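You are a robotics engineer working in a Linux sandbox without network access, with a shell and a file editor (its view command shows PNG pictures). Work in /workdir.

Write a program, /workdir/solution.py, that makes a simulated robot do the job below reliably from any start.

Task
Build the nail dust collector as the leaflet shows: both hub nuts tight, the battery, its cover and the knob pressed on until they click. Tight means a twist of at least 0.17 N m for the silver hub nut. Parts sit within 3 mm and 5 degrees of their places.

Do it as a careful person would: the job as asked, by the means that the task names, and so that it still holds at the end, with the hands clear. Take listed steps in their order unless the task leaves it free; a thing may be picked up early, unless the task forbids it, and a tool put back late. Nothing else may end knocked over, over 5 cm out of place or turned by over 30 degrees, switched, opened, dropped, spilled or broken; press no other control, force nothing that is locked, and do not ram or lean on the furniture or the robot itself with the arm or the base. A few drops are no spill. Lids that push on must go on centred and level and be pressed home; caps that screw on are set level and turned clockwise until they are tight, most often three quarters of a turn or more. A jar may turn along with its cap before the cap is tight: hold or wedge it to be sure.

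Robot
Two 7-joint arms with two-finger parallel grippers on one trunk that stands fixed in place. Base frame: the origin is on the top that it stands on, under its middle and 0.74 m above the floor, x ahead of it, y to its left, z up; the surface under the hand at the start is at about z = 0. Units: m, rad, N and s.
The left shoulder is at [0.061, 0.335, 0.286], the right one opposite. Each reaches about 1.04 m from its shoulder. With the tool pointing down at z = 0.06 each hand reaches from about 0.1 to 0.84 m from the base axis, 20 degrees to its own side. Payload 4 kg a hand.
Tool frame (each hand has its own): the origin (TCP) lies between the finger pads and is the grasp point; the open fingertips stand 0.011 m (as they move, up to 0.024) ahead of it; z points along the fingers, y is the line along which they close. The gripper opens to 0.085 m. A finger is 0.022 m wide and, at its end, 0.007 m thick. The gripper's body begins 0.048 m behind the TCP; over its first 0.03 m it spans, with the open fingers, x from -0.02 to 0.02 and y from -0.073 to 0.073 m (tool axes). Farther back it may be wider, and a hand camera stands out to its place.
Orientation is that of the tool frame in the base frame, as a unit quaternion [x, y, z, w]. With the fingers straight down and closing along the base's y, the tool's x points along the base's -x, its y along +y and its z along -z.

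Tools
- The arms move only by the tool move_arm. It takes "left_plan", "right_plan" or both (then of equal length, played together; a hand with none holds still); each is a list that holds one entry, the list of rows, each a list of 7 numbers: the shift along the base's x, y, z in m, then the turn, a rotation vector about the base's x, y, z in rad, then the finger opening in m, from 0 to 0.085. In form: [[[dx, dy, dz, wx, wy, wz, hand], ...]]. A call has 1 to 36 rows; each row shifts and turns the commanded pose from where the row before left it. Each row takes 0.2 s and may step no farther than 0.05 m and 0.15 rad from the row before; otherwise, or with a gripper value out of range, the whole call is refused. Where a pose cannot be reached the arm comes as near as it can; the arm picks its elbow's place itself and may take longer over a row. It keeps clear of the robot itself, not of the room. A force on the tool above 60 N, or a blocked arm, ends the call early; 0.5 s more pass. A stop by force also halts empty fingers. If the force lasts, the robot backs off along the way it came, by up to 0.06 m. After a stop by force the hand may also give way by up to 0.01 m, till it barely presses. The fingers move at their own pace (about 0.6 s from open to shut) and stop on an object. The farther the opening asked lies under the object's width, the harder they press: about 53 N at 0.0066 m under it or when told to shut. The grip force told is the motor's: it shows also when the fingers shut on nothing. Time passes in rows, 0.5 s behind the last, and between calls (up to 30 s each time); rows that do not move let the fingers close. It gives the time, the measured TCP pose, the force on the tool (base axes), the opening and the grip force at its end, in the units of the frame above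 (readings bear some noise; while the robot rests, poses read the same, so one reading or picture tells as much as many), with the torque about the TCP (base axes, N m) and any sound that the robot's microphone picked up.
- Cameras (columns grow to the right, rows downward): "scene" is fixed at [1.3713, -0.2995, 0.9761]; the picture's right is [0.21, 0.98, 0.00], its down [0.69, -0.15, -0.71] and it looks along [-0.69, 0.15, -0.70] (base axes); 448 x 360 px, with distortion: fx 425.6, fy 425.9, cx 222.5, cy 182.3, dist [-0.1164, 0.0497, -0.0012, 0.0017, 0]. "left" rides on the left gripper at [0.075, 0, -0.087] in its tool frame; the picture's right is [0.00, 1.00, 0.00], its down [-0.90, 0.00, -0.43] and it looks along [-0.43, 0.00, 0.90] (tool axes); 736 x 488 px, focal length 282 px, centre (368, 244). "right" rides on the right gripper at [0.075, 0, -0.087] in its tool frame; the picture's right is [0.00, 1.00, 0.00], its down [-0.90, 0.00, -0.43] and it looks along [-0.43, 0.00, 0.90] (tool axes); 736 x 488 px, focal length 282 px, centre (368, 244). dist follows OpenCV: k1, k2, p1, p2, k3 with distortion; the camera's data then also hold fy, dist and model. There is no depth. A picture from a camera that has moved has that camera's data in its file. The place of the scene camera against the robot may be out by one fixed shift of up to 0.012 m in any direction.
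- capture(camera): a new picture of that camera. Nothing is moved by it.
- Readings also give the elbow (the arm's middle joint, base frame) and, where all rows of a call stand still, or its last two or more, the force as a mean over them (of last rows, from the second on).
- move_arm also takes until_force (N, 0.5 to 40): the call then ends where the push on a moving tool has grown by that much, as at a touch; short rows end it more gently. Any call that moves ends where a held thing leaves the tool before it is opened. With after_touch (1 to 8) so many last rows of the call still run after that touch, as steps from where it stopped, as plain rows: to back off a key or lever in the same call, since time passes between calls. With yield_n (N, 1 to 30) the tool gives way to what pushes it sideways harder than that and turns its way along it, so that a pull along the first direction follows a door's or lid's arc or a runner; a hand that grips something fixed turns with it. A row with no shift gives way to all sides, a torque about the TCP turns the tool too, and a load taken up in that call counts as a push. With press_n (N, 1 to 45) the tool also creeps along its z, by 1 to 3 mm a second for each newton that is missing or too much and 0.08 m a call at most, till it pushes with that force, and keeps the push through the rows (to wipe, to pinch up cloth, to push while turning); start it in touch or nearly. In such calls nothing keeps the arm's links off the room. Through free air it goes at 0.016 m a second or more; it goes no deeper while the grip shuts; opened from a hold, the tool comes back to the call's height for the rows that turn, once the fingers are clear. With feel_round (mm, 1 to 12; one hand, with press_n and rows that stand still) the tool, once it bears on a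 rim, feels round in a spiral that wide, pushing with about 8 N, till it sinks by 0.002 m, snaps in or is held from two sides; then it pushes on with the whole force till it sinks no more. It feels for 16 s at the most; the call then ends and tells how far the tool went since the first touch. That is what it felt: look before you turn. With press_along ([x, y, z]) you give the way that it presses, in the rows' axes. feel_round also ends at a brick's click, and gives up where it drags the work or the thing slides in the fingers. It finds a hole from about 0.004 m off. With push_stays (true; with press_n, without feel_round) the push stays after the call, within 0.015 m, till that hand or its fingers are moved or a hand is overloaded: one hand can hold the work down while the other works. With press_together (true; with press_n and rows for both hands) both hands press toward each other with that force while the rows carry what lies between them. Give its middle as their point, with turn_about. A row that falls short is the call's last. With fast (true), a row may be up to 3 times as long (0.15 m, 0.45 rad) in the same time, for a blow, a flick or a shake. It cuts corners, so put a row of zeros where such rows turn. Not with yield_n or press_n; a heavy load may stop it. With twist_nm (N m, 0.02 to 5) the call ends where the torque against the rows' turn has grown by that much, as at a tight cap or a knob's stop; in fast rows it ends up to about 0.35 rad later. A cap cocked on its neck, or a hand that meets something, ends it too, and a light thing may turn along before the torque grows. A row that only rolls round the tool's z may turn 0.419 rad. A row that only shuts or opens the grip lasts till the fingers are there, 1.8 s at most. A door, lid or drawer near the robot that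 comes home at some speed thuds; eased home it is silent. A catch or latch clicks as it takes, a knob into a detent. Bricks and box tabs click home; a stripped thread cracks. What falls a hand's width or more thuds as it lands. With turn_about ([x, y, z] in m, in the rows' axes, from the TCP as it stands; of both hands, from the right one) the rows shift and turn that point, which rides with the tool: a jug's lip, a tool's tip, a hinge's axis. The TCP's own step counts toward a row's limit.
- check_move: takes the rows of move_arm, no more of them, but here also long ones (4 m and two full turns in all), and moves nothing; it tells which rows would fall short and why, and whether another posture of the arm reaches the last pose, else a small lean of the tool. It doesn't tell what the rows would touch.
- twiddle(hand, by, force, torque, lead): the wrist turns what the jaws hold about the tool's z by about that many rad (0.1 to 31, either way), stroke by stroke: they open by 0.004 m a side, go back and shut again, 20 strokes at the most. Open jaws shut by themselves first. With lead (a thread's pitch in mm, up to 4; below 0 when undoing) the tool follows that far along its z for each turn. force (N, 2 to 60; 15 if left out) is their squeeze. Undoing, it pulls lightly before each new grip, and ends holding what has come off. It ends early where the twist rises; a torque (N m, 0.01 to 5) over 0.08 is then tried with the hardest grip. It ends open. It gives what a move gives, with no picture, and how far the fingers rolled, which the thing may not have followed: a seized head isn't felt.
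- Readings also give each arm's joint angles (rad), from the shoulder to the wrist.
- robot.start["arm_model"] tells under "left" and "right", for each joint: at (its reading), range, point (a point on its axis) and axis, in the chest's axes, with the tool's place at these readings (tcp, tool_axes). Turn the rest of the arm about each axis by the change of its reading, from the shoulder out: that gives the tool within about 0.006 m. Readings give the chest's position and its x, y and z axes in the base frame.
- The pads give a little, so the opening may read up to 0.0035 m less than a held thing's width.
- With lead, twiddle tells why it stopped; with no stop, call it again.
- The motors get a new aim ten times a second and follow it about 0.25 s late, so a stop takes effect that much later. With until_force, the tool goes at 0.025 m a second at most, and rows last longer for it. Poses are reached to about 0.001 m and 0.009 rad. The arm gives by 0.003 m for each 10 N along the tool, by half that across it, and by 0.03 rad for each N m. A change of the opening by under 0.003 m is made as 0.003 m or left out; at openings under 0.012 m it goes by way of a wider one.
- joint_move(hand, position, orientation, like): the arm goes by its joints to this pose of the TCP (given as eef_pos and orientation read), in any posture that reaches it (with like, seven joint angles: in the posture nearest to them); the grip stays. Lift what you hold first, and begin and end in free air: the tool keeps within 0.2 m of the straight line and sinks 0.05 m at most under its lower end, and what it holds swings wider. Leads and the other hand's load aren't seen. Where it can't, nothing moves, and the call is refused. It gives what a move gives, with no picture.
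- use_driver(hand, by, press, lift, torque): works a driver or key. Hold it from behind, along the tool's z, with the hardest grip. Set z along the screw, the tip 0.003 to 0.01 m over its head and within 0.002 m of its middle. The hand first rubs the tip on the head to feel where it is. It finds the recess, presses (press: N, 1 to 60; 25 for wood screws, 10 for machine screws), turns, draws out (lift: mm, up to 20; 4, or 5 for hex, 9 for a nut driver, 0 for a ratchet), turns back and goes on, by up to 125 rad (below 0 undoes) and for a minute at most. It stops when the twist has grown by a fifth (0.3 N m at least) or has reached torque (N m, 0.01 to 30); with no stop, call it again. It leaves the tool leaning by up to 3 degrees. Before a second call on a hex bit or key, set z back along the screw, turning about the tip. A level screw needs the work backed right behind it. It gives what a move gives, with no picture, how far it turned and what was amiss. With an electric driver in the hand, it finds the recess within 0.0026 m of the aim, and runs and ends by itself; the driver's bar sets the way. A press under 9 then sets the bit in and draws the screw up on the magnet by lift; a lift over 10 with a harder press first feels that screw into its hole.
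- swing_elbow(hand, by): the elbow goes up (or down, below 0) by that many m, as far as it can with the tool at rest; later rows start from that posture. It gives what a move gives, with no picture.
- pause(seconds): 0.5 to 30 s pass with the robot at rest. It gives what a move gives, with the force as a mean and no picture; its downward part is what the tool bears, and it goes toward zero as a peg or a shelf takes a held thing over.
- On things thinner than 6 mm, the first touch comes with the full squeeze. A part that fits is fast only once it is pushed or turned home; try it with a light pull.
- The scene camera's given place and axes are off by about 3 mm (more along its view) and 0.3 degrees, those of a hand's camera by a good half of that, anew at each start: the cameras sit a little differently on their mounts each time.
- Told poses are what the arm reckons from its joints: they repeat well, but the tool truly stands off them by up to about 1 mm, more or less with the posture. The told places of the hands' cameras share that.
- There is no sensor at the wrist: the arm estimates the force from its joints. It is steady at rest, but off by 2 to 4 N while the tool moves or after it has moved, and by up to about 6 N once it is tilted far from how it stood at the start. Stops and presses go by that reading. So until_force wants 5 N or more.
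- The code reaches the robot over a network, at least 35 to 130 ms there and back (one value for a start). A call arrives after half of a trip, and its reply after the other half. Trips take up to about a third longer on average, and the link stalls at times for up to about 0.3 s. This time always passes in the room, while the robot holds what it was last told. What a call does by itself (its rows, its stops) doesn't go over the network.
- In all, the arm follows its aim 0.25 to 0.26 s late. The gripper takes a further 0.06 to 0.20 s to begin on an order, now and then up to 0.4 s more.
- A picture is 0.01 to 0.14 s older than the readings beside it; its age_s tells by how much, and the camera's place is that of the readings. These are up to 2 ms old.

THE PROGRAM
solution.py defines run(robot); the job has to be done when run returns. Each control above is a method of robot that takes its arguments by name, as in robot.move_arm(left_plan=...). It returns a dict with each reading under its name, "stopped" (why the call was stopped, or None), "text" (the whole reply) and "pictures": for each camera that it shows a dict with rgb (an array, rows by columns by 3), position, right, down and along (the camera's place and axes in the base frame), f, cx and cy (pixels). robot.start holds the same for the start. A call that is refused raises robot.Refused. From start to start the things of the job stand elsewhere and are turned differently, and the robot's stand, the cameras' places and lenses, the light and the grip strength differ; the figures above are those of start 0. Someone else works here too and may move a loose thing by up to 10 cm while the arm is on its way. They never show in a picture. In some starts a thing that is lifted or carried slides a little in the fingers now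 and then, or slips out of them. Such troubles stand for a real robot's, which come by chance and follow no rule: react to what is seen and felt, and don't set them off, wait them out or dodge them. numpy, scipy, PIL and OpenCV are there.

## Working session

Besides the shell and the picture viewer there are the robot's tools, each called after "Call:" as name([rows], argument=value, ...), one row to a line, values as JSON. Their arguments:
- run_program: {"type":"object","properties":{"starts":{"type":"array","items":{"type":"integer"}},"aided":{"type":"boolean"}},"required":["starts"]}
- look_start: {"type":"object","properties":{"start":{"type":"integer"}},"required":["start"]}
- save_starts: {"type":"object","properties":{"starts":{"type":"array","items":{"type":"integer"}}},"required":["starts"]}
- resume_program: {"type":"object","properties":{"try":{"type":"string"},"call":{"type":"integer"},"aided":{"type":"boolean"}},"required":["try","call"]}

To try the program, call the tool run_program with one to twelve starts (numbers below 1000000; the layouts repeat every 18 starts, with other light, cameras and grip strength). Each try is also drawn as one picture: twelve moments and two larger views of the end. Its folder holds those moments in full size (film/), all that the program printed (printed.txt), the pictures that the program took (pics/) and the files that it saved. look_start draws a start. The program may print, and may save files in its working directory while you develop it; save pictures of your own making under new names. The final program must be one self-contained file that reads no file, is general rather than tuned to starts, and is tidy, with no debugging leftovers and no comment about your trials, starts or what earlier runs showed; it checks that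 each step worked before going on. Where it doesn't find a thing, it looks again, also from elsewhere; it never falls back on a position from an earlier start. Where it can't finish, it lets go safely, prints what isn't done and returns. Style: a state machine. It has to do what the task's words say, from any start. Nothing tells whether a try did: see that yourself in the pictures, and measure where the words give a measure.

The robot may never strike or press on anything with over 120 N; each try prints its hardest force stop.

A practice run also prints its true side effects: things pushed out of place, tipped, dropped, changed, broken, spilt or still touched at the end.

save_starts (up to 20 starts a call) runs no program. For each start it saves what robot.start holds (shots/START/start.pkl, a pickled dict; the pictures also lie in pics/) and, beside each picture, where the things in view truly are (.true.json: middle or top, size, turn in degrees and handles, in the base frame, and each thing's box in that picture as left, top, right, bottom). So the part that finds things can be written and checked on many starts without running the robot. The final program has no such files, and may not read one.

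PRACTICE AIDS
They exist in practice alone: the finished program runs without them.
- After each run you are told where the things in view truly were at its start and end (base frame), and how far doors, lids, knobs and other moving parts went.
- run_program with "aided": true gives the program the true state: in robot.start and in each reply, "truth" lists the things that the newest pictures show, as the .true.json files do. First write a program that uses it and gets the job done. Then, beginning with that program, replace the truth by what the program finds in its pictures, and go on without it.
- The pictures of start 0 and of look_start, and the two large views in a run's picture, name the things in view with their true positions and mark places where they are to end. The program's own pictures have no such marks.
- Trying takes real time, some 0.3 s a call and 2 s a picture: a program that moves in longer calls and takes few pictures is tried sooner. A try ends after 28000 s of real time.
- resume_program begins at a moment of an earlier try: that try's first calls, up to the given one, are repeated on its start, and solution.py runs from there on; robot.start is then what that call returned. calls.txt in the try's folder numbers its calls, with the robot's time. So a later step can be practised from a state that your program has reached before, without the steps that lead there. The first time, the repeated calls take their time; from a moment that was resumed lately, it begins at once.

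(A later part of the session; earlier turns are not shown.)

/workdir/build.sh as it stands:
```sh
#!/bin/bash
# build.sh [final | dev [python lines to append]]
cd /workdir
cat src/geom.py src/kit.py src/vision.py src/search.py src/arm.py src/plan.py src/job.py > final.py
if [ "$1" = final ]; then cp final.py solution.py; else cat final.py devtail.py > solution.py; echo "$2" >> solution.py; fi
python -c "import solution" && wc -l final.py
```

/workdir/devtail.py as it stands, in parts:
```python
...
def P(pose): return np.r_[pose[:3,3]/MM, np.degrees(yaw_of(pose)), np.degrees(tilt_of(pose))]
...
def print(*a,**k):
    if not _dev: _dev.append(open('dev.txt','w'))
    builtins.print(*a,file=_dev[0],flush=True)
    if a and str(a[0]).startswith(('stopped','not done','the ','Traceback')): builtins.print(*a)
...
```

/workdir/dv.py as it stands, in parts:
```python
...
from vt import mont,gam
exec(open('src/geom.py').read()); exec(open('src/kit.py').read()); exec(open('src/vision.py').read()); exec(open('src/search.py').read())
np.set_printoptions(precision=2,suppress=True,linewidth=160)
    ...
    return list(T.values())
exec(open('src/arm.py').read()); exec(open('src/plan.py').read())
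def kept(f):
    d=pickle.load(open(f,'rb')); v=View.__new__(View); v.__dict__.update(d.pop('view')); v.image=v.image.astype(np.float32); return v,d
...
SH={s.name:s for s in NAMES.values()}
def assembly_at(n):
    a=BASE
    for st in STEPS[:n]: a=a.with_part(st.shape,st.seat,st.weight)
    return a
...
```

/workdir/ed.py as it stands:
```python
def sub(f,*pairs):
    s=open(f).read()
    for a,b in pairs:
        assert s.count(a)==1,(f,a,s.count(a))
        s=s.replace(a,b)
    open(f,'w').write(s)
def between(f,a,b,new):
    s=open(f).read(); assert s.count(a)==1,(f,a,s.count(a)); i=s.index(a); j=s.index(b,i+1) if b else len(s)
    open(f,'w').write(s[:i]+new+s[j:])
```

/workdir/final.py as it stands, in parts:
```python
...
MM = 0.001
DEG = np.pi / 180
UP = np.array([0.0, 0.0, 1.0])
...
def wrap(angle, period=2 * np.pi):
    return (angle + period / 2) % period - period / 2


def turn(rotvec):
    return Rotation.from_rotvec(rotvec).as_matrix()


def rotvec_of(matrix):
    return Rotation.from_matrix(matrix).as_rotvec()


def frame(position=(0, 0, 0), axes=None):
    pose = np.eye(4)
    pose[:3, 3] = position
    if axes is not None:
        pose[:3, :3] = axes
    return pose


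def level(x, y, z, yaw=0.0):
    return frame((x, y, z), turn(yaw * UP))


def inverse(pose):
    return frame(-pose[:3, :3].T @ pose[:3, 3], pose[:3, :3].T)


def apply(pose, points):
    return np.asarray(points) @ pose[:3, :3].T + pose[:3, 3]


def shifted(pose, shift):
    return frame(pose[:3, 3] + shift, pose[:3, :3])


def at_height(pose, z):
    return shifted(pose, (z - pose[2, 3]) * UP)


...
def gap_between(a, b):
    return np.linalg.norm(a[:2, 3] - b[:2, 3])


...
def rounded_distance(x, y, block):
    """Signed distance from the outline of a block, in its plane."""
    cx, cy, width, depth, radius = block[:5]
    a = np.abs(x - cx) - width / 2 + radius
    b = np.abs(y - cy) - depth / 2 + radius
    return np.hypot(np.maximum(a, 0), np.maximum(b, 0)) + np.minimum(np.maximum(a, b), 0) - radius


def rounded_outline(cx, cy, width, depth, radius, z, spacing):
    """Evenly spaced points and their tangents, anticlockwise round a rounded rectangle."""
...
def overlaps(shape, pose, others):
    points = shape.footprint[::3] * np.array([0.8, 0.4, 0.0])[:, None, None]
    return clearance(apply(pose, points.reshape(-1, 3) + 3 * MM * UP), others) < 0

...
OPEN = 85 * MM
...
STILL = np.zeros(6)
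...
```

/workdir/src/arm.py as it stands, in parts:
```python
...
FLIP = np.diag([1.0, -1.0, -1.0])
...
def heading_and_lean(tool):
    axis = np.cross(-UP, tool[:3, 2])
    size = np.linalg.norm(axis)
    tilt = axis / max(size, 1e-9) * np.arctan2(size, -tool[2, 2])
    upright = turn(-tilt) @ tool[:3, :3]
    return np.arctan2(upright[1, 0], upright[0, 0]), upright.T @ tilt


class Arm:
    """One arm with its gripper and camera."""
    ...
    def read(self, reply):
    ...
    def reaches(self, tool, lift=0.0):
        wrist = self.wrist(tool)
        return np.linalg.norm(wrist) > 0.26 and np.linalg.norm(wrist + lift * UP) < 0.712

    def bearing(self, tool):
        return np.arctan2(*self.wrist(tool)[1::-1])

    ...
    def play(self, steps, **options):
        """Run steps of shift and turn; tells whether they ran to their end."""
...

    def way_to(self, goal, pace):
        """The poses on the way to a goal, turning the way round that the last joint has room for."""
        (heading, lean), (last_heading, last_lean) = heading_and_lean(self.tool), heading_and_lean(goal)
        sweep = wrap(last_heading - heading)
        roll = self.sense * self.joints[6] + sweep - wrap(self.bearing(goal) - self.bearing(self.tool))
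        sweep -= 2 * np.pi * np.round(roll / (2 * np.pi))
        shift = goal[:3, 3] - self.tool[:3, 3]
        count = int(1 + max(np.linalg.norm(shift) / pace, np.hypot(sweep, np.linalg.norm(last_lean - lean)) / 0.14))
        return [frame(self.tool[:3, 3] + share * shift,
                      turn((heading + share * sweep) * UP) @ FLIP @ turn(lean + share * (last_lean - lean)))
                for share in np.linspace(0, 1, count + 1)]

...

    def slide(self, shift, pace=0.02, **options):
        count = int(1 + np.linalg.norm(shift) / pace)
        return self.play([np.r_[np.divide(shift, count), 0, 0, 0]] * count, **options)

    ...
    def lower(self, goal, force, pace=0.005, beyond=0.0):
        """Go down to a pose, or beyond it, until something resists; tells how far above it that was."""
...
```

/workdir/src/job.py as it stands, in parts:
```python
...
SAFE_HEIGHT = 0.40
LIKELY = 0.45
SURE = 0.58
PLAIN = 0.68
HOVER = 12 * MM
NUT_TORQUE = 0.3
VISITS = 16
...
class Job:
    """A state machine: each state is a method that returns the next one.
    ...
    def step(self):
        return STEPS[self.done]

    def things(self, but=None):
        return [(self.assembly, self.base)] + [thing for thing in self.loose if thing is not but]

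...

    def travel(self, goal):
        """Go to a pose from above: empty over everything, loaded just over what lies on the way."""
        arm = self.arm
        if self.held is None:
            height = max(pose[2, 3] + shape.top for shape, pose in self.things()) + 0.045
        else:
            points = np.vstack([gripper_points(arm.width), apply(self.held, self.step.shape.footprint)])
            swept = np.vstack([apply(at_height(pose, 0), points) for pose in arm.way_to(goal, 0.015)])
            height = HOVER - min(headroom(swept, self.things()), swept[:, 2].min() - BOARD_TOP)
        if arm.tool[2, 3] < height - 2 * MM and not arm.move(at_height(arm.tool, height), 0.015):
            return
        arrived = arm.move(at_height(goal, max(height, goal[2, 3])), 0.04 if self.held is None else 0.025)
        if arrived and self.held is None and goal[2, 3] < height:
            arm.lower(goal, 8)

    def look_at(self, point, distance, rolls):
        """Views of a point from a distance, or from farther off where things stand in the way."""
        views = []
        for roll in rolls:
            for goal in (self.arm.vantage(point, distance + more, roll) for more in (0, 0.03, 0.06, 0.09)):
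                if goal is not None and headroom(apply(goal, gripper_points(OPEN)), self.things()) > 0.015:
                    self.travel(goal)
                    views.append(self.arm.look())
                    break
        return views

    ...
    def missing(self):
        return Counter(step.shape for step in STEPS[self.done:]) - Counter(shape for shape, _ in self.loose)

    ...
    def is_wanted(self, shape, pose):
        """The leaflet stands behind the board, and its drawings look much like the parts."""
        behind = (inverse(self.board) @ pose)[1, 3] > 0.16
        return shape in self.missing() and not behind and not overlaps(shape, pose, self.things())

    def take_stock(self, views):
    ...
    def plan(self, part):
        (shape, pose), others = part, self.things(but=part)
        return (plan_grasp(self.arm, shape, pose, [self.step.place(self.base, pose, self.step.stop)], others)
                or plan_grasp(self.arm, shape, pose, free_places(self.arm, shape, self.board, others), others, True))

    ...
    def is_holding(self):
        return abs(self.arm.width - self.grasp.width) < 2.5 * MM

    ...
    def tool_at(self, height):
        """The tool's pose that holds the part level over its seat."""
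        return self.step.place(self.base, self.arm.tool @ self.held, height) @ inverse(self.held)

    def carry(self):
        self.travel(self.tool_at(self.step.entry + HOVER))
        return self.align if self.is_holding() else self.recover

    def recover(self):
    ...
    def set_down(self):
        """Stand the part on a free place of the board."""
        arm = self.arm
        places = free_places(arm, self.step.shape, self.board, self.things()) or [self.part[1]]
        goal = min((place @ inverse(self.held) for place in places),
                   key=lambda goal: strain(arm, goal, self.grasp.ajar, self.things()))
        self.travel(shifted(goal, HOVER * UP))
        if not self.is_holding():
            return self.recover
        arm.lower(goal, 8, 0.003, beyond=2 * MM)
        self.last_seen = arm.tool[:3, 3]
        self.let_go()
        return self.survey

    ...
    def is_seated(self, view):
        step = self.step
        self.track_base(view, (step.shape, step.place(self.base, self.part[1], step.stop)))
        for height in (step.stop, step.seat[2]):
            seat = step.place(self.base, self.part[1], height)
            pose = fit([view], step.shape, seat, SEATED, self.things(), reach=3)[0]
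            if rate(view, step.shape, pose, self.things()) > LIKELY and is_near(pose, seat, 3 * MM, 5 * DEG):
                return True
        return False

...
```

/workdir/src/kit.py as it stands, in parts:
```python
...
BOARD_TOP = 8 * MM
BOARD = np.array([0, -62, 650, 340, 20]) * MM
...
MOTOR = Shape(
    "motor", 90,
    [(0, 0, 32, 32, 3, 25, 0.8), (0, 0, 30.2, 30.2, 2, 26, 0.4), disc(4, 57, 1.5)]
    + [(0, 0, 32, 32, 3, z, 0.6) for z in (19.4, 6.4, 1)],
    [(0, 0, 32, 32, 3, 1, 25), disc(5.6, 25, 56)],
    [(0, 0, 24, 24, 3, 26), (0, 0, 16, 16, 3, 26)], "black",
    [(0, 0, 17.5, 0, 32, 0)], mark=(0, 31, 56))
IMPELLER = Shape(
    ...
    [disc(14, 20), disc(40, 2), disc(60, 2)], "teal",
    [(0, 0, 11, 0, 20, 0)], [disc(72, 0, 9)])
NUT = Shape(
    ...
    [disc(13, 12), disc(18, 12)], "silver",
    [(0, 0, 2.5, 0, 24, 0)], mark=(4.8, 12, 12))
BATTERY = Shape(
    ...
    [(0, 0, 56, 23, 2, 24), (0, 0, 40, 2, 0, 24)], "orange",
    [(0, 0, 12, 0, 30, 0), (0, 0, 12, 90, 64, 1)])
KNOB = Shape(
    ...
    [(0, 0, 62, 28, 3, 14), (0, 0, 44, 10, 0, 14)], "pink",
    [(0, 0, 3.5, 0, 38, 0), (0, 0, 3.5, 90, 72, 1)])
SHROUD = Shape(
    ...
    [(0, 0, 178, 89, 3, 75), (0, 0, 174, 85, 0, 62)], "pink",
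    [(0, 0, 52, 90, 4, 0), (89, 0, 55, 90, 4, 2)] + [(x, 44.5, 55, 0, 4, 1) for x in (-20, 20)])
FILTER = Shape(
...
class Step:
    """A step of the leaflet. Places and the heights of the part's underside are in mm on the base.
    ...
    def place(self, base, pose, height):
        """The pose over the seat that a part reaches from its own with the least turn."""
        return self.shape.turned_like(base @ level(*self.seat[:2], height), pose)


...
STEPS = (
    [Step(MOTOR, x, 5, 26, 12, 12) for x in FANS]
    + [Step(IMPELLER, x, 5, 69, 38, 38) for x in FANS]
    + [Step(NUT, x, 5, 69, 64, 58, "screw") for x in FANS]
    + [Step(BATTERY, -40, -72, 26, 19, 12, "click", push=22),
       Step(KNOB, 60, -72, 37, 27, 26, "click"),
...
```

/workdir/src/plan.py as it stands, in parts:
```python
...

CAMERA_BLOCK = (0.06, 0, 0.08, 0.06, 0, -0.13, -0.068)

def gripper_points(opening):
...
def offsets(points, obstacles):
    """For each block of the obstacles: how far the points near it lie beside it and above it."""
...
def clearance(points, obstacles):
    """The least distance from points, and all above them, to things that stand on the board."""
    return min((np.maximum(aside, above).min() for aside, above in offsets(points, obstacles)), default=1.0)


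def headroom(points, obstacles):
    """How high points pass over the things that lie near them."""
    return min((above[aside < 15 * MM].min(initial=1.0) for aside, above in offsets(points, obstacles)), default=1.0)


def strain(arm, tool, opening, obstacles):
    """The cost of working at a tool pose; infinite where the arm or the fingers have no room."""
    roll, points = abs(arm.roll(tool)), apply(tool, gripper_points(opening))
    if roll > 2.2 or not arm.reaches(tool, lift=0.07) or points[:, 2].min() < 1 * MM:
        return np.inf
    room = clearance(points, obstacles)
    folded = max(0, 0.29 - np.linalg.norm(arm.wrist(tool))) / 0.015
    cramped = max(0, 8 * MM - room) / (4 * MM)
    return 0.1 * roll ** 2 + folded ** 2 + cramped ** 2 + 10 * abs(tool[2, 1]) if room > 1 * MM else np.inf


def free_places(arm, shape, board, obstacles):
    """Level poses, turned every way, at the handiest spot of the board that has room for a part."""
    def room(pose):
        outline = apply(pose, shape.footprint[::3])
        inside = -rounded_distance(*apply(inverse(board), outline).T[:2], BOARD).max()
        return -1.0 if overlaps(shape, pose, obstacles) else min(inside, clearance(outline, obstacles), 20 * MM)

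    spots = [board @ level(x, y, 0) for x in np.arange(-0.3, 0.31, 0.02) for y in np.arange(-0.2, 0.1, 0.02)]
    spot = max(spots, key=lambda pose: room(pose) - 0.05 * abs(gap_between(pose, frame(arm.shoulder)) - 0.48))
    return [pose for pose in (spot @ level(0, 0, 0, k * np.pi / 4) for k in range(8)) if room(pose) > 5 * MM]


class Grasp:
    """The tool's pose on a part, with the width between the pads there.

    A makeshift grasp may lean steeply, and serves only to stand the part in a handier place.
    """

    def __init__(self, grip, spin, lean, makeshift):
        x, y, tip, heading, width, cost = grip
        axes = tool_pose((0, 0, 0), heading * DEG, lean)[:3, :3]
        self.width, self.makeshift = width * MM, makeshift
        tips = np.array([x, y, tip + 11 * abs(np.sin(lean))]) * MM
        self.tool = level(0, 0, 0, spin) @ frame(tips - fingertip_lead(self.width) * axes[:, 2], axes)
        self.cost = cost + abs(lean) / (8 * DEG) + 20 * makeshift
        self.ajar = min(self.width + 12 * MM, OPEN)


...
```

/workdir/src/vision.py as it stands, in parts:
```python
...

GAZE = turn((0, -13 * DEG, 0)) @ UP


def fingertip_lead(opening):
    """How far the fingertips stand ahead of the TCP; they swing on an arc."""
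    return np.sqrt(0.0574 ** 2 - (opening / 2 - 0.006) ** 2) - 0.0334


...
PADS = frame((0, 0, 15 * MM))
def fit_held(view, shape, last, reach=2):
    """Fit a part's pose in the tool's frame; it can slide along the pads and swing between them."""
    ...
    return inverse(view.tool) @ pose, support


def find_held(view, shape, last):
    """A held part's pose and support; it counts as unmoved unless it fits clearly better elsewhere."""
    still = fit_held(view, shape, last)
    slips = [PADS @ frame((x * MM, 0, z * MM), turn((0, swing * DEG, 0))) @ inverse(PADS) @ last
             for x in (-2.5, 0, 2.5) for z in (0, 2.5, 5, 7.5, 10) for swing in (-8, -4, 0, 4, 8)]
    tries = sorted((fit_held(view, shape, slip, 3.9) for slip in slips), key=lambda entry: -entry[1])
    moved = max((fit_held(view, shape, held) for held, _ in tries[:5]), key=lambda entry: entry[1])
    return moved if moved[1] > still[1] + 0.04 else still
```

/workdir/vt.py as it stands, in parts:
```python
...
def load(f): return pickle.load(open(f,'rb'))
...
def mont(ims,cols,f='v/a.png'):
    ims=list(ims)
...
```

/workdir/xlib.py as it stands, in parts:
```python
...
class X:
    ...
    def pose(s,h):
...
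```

```bash
cd /workdir && cp -r src src_old4 && python - <<'EOF'
from ed import *
sub('src/kit.py',
('[(0, 0, 17.5, 0, 32, 0)]','[(0, 0, 12, 0, 32, 0)]'),
('Step(MOTOR, x, 5, 26, 12, 12)','Step(MOTOR, x, 5, 26, 16, 12)'),
('[(0, 0, 11, 0, 20, 0)]','[(0, 0, 10.5, 0, 20, 0)]'),
('[(0, 0, 2.5, 0, 24, 0)]','[(0, 0, 1.7, 0, 24, 0)]'),
('[(0, 0, 12, 0, 30, 0), (0, 0, 12, 90, 64, 1)]','[(0, 0, 10, 0, 30, 0), (0, 0, 10, 90, 64, 1)]'),
('[(0, 0, 3.5, 0, 38, 0), (0, 0, 3.5, 90, 72, 1)]','[(0, 0, 2.5, 0, 38, 0), (0, 0, 2.5, 90, 72, 1)]'),
('[(0, 0, 52, 90, 4, 0),','[(0, 0, 48, 90, 4, 0),'))
between('src/vision.py','def find_held',None,'''def find_held(view, shape, last):
    """A held part's pose and support; it counts as unmoved unless it fits clearly better elsewhere."""
    best = fit_held(view, shape, last)
    for swings in ((-8, -4, 0, 4, 8), (-30, -24, -18, -13, 13, 18, 24, 30)):
        slips = [PADS @ frame((x * MM, 0, z * MM), turn((0, swing * DEG, 0))) @ inverse(PADS) @ last
                 for x in (-2.5, 0, 2.5) for z in (0, 2.5, 5, 7.5, 10) for swing in swings]
        tries = sorted((fit_held(view, shape, slip, 3.9) for slip in slips), key=lambda entry: -entry[1])
        moved = max((fit_held(view, shape, held) for held, _ in tries[:5]), key=lambda entry: entry[1])
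        best = moved if moved[1] > best[1] + 0.04 else best
        if best[1] > SURE:
            break
    return best
''')
sub('src/vision.py',('''GAZE = turn((0, -13 * DEG, 0)) @ UP
''','''GAZE = turn((0, -13 * DEG, 0)) @ UP

# How well a model has to match a picture, from 0 to 1.
LIKELY = 0.45
SURE = 0.58
PLAIN = 0.68
'''))
sub('src/job.py',('''LIKELY = 0.45
SURE = 0.58
PLAIN = 0.68
''',''))
between('src/arm.py','    def way_to','    def slide','''    def way_to(self, goal, pace, bow=0.0):
        """The poses on the way to a goal, bowed out to the left by a share of its length.

        The tool turns the way round that the last joint has room for.
        """
        (heading, lean), (last_heading, last_lean) = heading_and_lean(self.tool), heading_and_lean(goal)
        sweep = wrap(last_heading - heading)
        roll = self.sense * self.joints[6] + sweep - wrap(self.bearing(goal) - self.bearing(self.tool))
        sweep -= 2 * np.pi * np.round(roll / (2 * np.pi))
        shift = goal[:3, 3] - self.tool[:3, 3]
        count = int(1 + max(np.linalg.norm(shift) * np.hypot(1, np.pi * bow) / pace,
                            np.hypot(sweep, np.linalg.norm(last_lean - lean)) / 0.14))
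        return [frame(self.tool[:3, 3] + share * shift + bow * np.sin(np.pi * share) * np.cross(UP, shift),
                      turn((heading + share * sweep) * UP) @ FLIP @ turn(lean + share * (last_lean - lean)))
                for share in np.linspace(0, 1, count + 1)]

    def steps_to(self, goal, pace, bow=0.0):
        way = self.way_to(goal, pace, bow)
        return [np.r_[b[:3, 3] - a[:3, 3], rotvec_of(b[:3, :3] @ a[:3, :3].T)] for a, b in zip(way, way[1:])]

    def move(self, goal, pace=0.04, bow=0.0, **options):
        return self.play(self.steps_to(goal, pace, bow), **options)

''')
between('src/plan.py','def headroom','def strain','''def headroom(points, obstacles, margin=15 * MM):
    """How high points pass over the board and over the things that lie within a margin of them."""
    return min([points[:, 2].min() - BOARD_TOP]
               + [above[aside < margin].min(initial=1.0) for aside, above in offsets(points, obstacles)])


''')
between('src/plan.py','def free_places','class Grasp','''def elbow_room(shape, pose, board, obstacles):
    """How much free board there is round a part that stands at a pose, up to 20 mm."""
    outline = apply(pose, shape.footprint[::3])
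    inside = -rounded_distance(*apply(inverse(board), outline).T[:2], BOARD).max()
    return -1.0 if overlaps(shape, pose, obstacles) else min(inside, clearance(outline, obstacles), 20 * MM)


def free_places(arm, shape, board, obstacles):
    """Level poses, turned every way, at the handiest spot of the board that has room for a part."""
    def merit(pose):
        return elbow_room(shape, pose, board, obstacles) - 0.05 * abs(gap_between(pose, frame(arm.shoulder)) - 0.48)

    spot = max((board @ level(x, y, 0) for x in np.arange(-0.3, 0.31, 0.02) for y in np.arange(-0.2, 0.1, 0.02)), key=merit)
    places = [spot @ level(0, 0, 0, k * np.pi / 4) for k in range(8)]
    return [place for place in places if elbow_room(shape, place, board, obstacles) > 5 * MM]


def plan_carry(arm, shape, held, goal, board, obstacles):
    """The tool's height and the bow of a way that is low, short and as far as may be over free board."""
    points = np.vstack([gripper_points(arm.width), apply(held, shape.footprint)])
    ways = []
    for bow in np.arange(-5, 6) * 0.1:
        way = arm.way_to(goal, 0.02, bow)
        if bow == 0 or all(arm.reaches(pose, lift=0.07) for pose in way):
            height = HOVER - headroom(np.vstack([apply(at_height(pose, 0), points) for pose in way]), obstacles, 6 * MM)
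            room = [elbow_room(shape, at_height(pose @ held, BOARD_TOP), board, obstacles) for pose in way]
            length = np.linalg.norm(np.diff([pose[:3, 3] for pose in way], axis=0), axis=1)
            fall = height + (arm.tool @ held)[2, 3] - arm.tool[2, 3]
            ways.append((fall * length @ np.interp(room[1:], (0, 20 * MM), (4, 1)), height, bow))
    return min(ways)[1:]


''')
sub('src/plan.py',('CAMERA_BLOCK = (0.06','HOVER = 12 * MM\nCAMERA_BLOCK = (0.06'))
sub('src/job.py',('HOVER = 12 * MM\n',''))
between('src/job.py','    def travel','    def look_at','''    def travel(self, goal):
        """Take the empty hand to a pose, passing over everything."""
        arm = self.arm
        height = max(pose[2, 3] + shape.top for shape, pose in self.things()) + 0.045
        if arm.tool[2, 3] < height - 2 * MM:
            arm.move(at_height(arm.tool, height), 0.015)
        if arm.move(at_height(goal, max(height, goal[2, 3]))) and goal[2, 3] < height:
            arm.lower(goal, 8)

    def haul(self, goal):
        """Take the held part to above a pose of the tool; tells whether it is still held."""
        arm = self.arm
        height, bow = plan_carry(arm, self.step.shape, self.held, goal, self.board, self.things())
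        if arm.tool[2, 3] > height - 2 * MM or arm.move(at_height(arm.tool, height), 0.015):
            arm.move(at_height(goal, max(height, goal[2, 3])), 0.025, bow)
        return self.is_holding()

''')
sub('src/job.py',
('''        self.travel(self.tool_at(self.step.entry + HOVER))
        return self.align if self.is_holding() else self.recover
''','''        return self.align if self.haul(self.tool_at(self.step.entry + HOVER)) else self.recover
'''),
('''        self.travel(shifted(goal, HOVER * UP))
        if not self.is_holding():
''','''        if not self.haul(shifted(goal, HOVER * UP)):
'''),
('''        return shape in self.missing() and not behind and not overlaps(shape, pose, self.things())
''','''        afloat = headroom(apply(pose, shape.footprint), self.things(), 5 * MM) > 6 * MM
        return shape in self.missing() and not (behind or afloat or overlaps(shape, pose, self.things()))
'''),
('''        for height in (step.stop, step.seat[2]):
''','''        for height in (step.stop, step.seat[2]) if step.finish else [step.seat[2]]:
'''))
EOF
cat > t8.py <<'EOF'
exec(open('dv.py').read())
import time,sys
v,d=kept('runs/015_start19/v0083.pkl'); t=time.time(); last=d['held']@inverse(d['bias']); h,s=find_held(v,MOTOR,last); print('swing',s,np.degrees(rotvec_of((h@inverse(last))[:3,:3])),time.time()-t)
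ims=[]
for run in ('015_start16','015_start17','013_start1'):
    im=np.full((440,660,3),255,np.uint8)
    for f in sorted(glob.glob(f'runs/{run}/s*.pkl')):
        j=pickle.load(open(f,'rb'))
        if j['state']!='carry': continue
        arm=Arm.__new__(Arm); arm.__dict__.update(j['arms'][j['arm']]); st=STEPS[j['done']]
        T=[(assembly_at(j['done']),j['base'])]+[(SH[n],p) for n,p in j['loose']]; I=inverse(j['base'])
        px=lambda P_:np.rint((apply(I,P_)[:,:2]*(900,-900)+(330,160))).astype(np.int32)
        if j['done']==0:
            for sh,p in T: cv2.polylines(im,[px(apply(p,sh.footprint))],True,(120,120,120))
            cv2.polylines(im,[px(apply(j['base'],rounded_outline(*BOARD,0,.01)[0]))],True,(0,0,0))
        goal=st.place(j['base'],arm.tool@j['held'],st.entry+HOVER)@inverse(j['held']); t=time.time()
        h,b=plan_carry(arm,st.shape,j['held'],goal,j['base'],T)
        print(st.shape.name,round((h-arm.tool[2,3])/MM),round(b,1),round(time.time()-t,1),end='; ')
        cv2.polylines(im,[px(np.array([(p@j['held'])[:3,3] for p in arm.way_to(goal,.02,b)]))],False,(0,0,255))
    print(); ims.append(im)
mont(ims,2)
EOF
python t8.py
```

```text
swing 0.5700543664771767 [ 0.04 21.31 -0.1 ] 2.6260128021240234
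motor 38 0.2 0.2; motor 38 -0.2 0.2; impeller 80 0.0 0.2; impeller 80 0.1 0.2; hub nut 80 0.0 0.1; hub nut 80 -0.4 0.2; battery 38 0.0 0.1; knob 49 0.4 0.1; battery cover 47 0.2 0.1; shroud 82 0.0 0.2; filter 112 0.0 0.2; filter 112 0.0 0.2; grille 112 -0.3 0.3; wrist rest 54 0.4 0.3; 
motor 38 0.1 0.2; motor 38 -0.3 0.2; impeller 80 0.0 0.2; impeller 79 0.1 0.2; hub nut 80 0.0 0.2; hub nut 80 -0.4 0.2; battery 38 0.0 0.1; knob 49 0.0 0.1; battery cover 47 0.2 0.1; shroud 82 0.0 0.2; filter 112 0.0 0.2; filter 112 0.0 0.2; grille 112 -0.3 0.2; wrist rest 115 0.1 0.2; 
motor 38 0.1 0.2; motor 49 0.3 0.2; impeller 80 0.0 0.2; impeller 80 0.1 0.2; hub nut 80 0.0 0.2; hub nut 80 -0.4 0.2; battery 38 0.0 0.1; knob 49 0.1 0.1; battery cover 47 0.2 0.1; shroud 82 0.0 0.2; filter 112 0.0 0.2; filter 112 0.0 0.2; grille 112 -0.3 0.3; wrist rest 54 0.4 0.3; 
```

View /workdir/v/a.png

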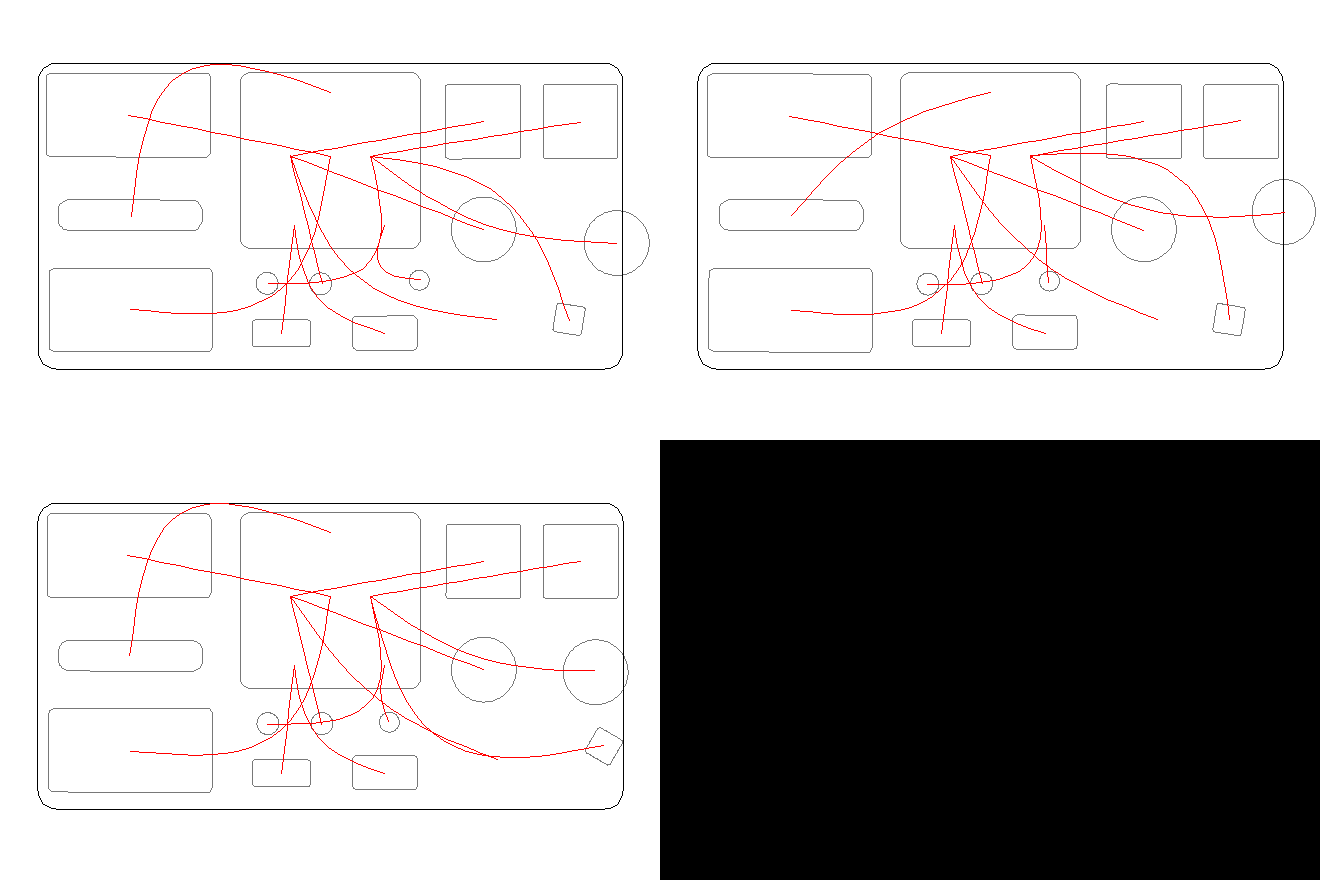

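```bash
cd /workdir && python - <<'EOF'
from ed import *
between('src/arm.py','    def way_to','    def slide','''    def way_to(self, goal, pace, via=()):
        """The poses on the way to a goal by way of some points, turning the way that the last joint has room for."""
        (heading, lean), (last_heading, last_lean) = heading_and_lean(self.tool), heading_and_lean(goal)
        sweep = wrap(last_heading - heading)
        roll = self.sense * self.joints[6] + sweep - wrap(self.bearing(goal) - self.bearing(self.tool))
        sweep -= 2 * np.pi * np.round(roll / (2 * np.pi))
        corners = np.array([self.tool[:3, 3], *via, goal[:3, 3]])
        marks = np.r_[0, np.cumsum(np.linalg.norm(np.diff(corners, axis=0), axis=1) + 1e-9)]
        count = int(1 + max(marks[-1] / pace, np.hypot(sweep, np.linalg.norm(last_lean - lean)) / 0.14))
        marks /= marks[-1]
        return [frame([np.interp(share, marks, values) for values in corners.T],
                      turn((heading + share * sweep) * UP) @ FLIP @ turn(lean + share * (last_lean - lean)))
                for share in np.union1d(np.linspace(0, 1, count + 1), marks)]

    def steps_to(self, goal, pace, via=()):
        way = self.way_to(goal, pace, via)
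        return [np.r_[b[:3, 3] - a[:3, 3], rotvec_of(b[:3, :3] @ a[:3, :3].T)] for a, b in zip(way, way[1:])]

    def move(self, goal, pace=0.04, via=(), **options):
        return self.play(self.steps_to(goal, pace, via), **options)

''')
between('src/plan.py','def free_places','class Grasp','''def spots(board, spacing):
    return [board @ level(x, y, 0) for x in np.arange(-0.3, 0.31, spacing) for y in np.arange(-0.19, 0.1, spacing)]


def free_places(arm, shape, board, obstacles):
    """Level poses, turned every way, at the handiest spot of the board that has room for a part."""
    def merit(pose):
        return elbow_room(shape, pose, board, obstacles) - 0.05 * abs(gap_between(pose, frame(arm.shoulder)) - 0.48)

    spot = max(spots(board, 0.02), key=merit)
    places = [spot @ level(0, 0, 0, k * np.pi / 4) for k in range(8)]
    return [place for place in places if elbow_room(shape, place, board, obstacles) > 5 * MM]


def plan_carry(arm, shape, held, goal, board, obstacles):
    """The tool's height and the corners of a way that is low, short and as far as may be over free board."""
    points = np.vstack([gripper_points(arm.width), apply(held, shape.footprint)])
    goal, hang = at_height(goal, arm.tool[2, 3]), arm.tool[2, 3] - (arm.tool @ held)[2, 3]
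    detours = [[at_height(spot, goal[2, 3])[:3, 3]] for spot in spots(board, 0.03)
               if gap_between(arm.tool, spot) + gap_between(spot, goal) < 1.4 * gap_between(arm.tool, goal)]
    ways = []
    for via in [[]] + detours:
        way = arm.way_to(goal, 0.015, via)
        height = HOVER - headroom(np.vstack([apply(at_height(pose, 0), points) for pose in way]), obstacles, 6 * MM)
        if not via or all(arm.reaches(at_height(pose, height)) for pose in way):
            room = [elbow_room(shape, at_height(pose @ held, BOARD_TOP), board, obstacles) for pose in way[1:]]
            lengths = [gap_between(a, b) for a, b in zip(way, way[1:])]
            risk = (height - hang) * np.dot(lengths, np.interp(room, (0, 20 * MM), (4, 1)))
            ways.append((risk, height, [np.r_[corner[:2], height] for corner in via]))
    return min(ways, key=lambda entry: entry[0])[1:]


''')
sub('src/job.py',('height, bow = plan_carry','height, via = plan_carry'),('0.025, bow)','0.025, via)'))
sub('t8.py',("round(b,1)","len(b)"),("v,d=kept('runs/015_start19/v0083.pkl');","if 0: v,d=kept('runs/015_start19/v0083.pkl');"))
EOF
python t8.py
```

```text
motor 38 1 1.8; motor 38 1 1.6; impeller 80 1 1.2; impeller 80 1 1.7; hub nut 80 1 0.4; hub nut 80 1 0.6; battery 38 0 0.2; knob 49 1 0.1; battery cover 47 1 0.4; shroud 82 1 1.2; filter 112 1 1.1; filter 112 1 1.0; grille 112 0 0.8; wrist rest 54 1 1.6; 
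motor 38 1 1.8; motor 49 1 1.5; impeller 80 1 1.2; impeller 79 1 1.8; hub nut 80 1 0.4; hub nut 80 1 0.6; battery 38 0 0.2; knob 49 1 0.0; battery cover 47 1 0.4; shroud 82 1 1.3; filter 112 1 1.1; filter 112 1 1.0; grille 112 1 2.1; wrist rest 54 1 0.6; 
motor 38 1 1.7; motor 49 1 1.8; impeller 80 1 1.2; impeller 80 1 1.4; hub nut 80 1 0.4; hub nut 80 1 0.6; battery 38 0 0.2; knob 49 1 0.0; battery cover 47 1 0.4; shroud 82 1 1.2; filter 112 1 1.0; filter 112 1 1.0; grille 112 1 2.3; wrist rest 54 1 1.8; 
```

View /workdir/v/a.png

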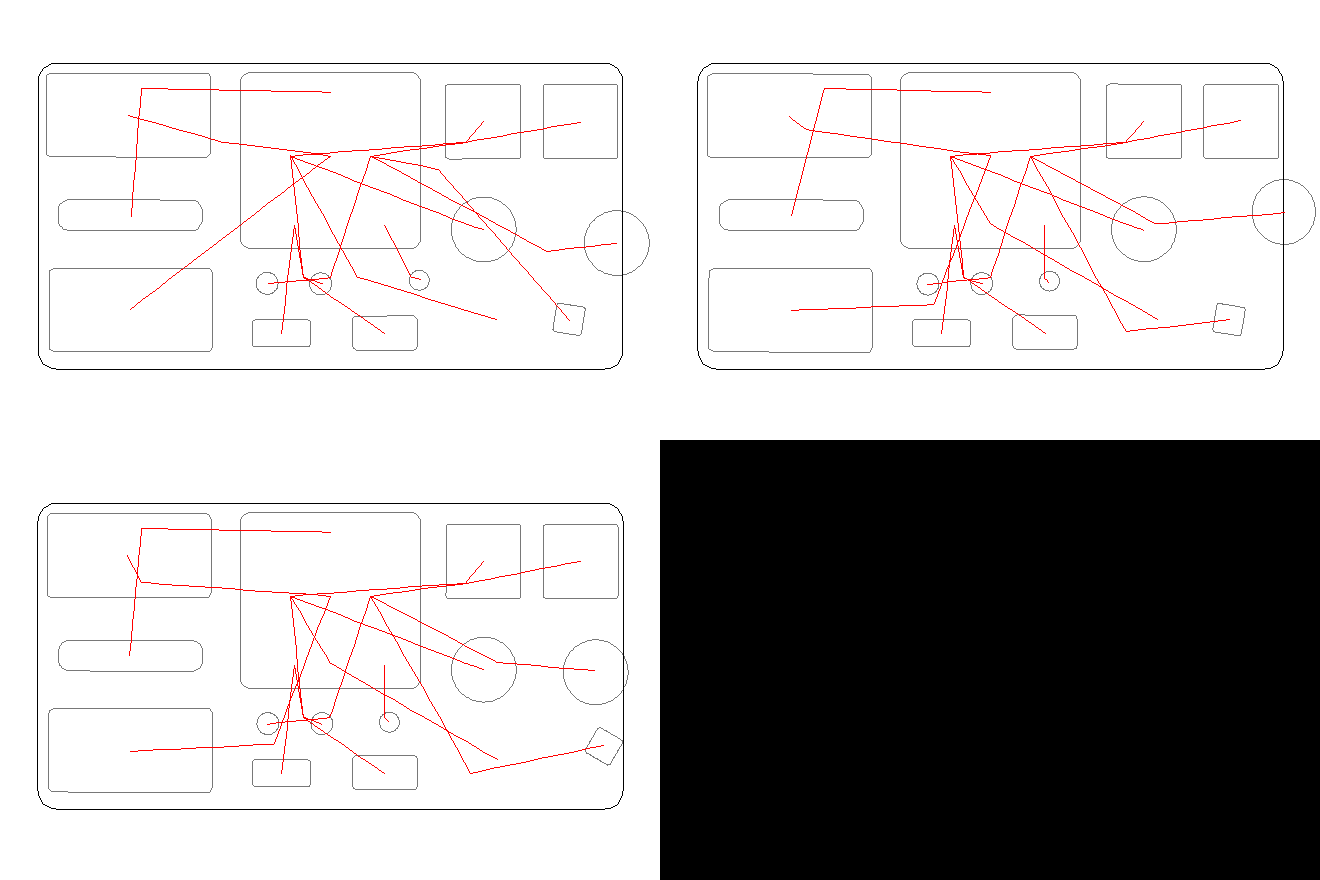

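```bash
cd /workdir && cat >> devtail.py <<'EOF'
DROP={}
_rng=np.random.default_rng(); _dropped=set(); _carry=Job.carry; _play=Arm.play; _left=[None]
def play(self,steps,**k):
    if _left[0] is None or len(steps)<_left[0]:
        if _left[0] is not None: _left[0]-=len(steps)
        return _play(self,steps,**k)
    n,_left[0]=_left[0],None; wide=min(self.width+.008,OPEN)
    rows=[[*map(float,s),float(self.opening if i<n-1 else wide)] for i,s in enumerate(steps[:n+2])]
    self.read(self.robot.move_arm(**{self.side+'_plan':[rows[:36]]})); self.opening=wide; _play(self,[STILL]*3); return False
def carry(self):
    sh=self.step.shape
    if self.done not in _dropped and _rng.random()<DROP.get(sh.name,DROP.get('',0)):
        goal=self.tool_at(self.step.entry+HOVER); h,via=plan_carry(self.arm,sh,self.held,goal,self.board,self.things())
        total=int((h-self.arm.tool[2,3])/.015+1)+len(self.arm.way_to(at_height(goal,self.arm.tool[2,3]),.025,[at_height(frame(c),self.arm.tool[2,3])[:3,3] for c in via]))-1
        _left[0]=int(_rng.integers(2,total+1)); print('    DROP',sh.name,_left[0],'of',total)
    _dropped.add(self.done); r=_carry(self); _left[0]=None
    if r.__name__=='recover': print('    LEFT',sh.name,P(inverse(self.base)@self.arm.tool@self.held))
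    return r
Job.carry,Arm.play=carry,play
EOF
./build.sh dev "DROP={'':0.5}"
```

```text
1317 final.py
```

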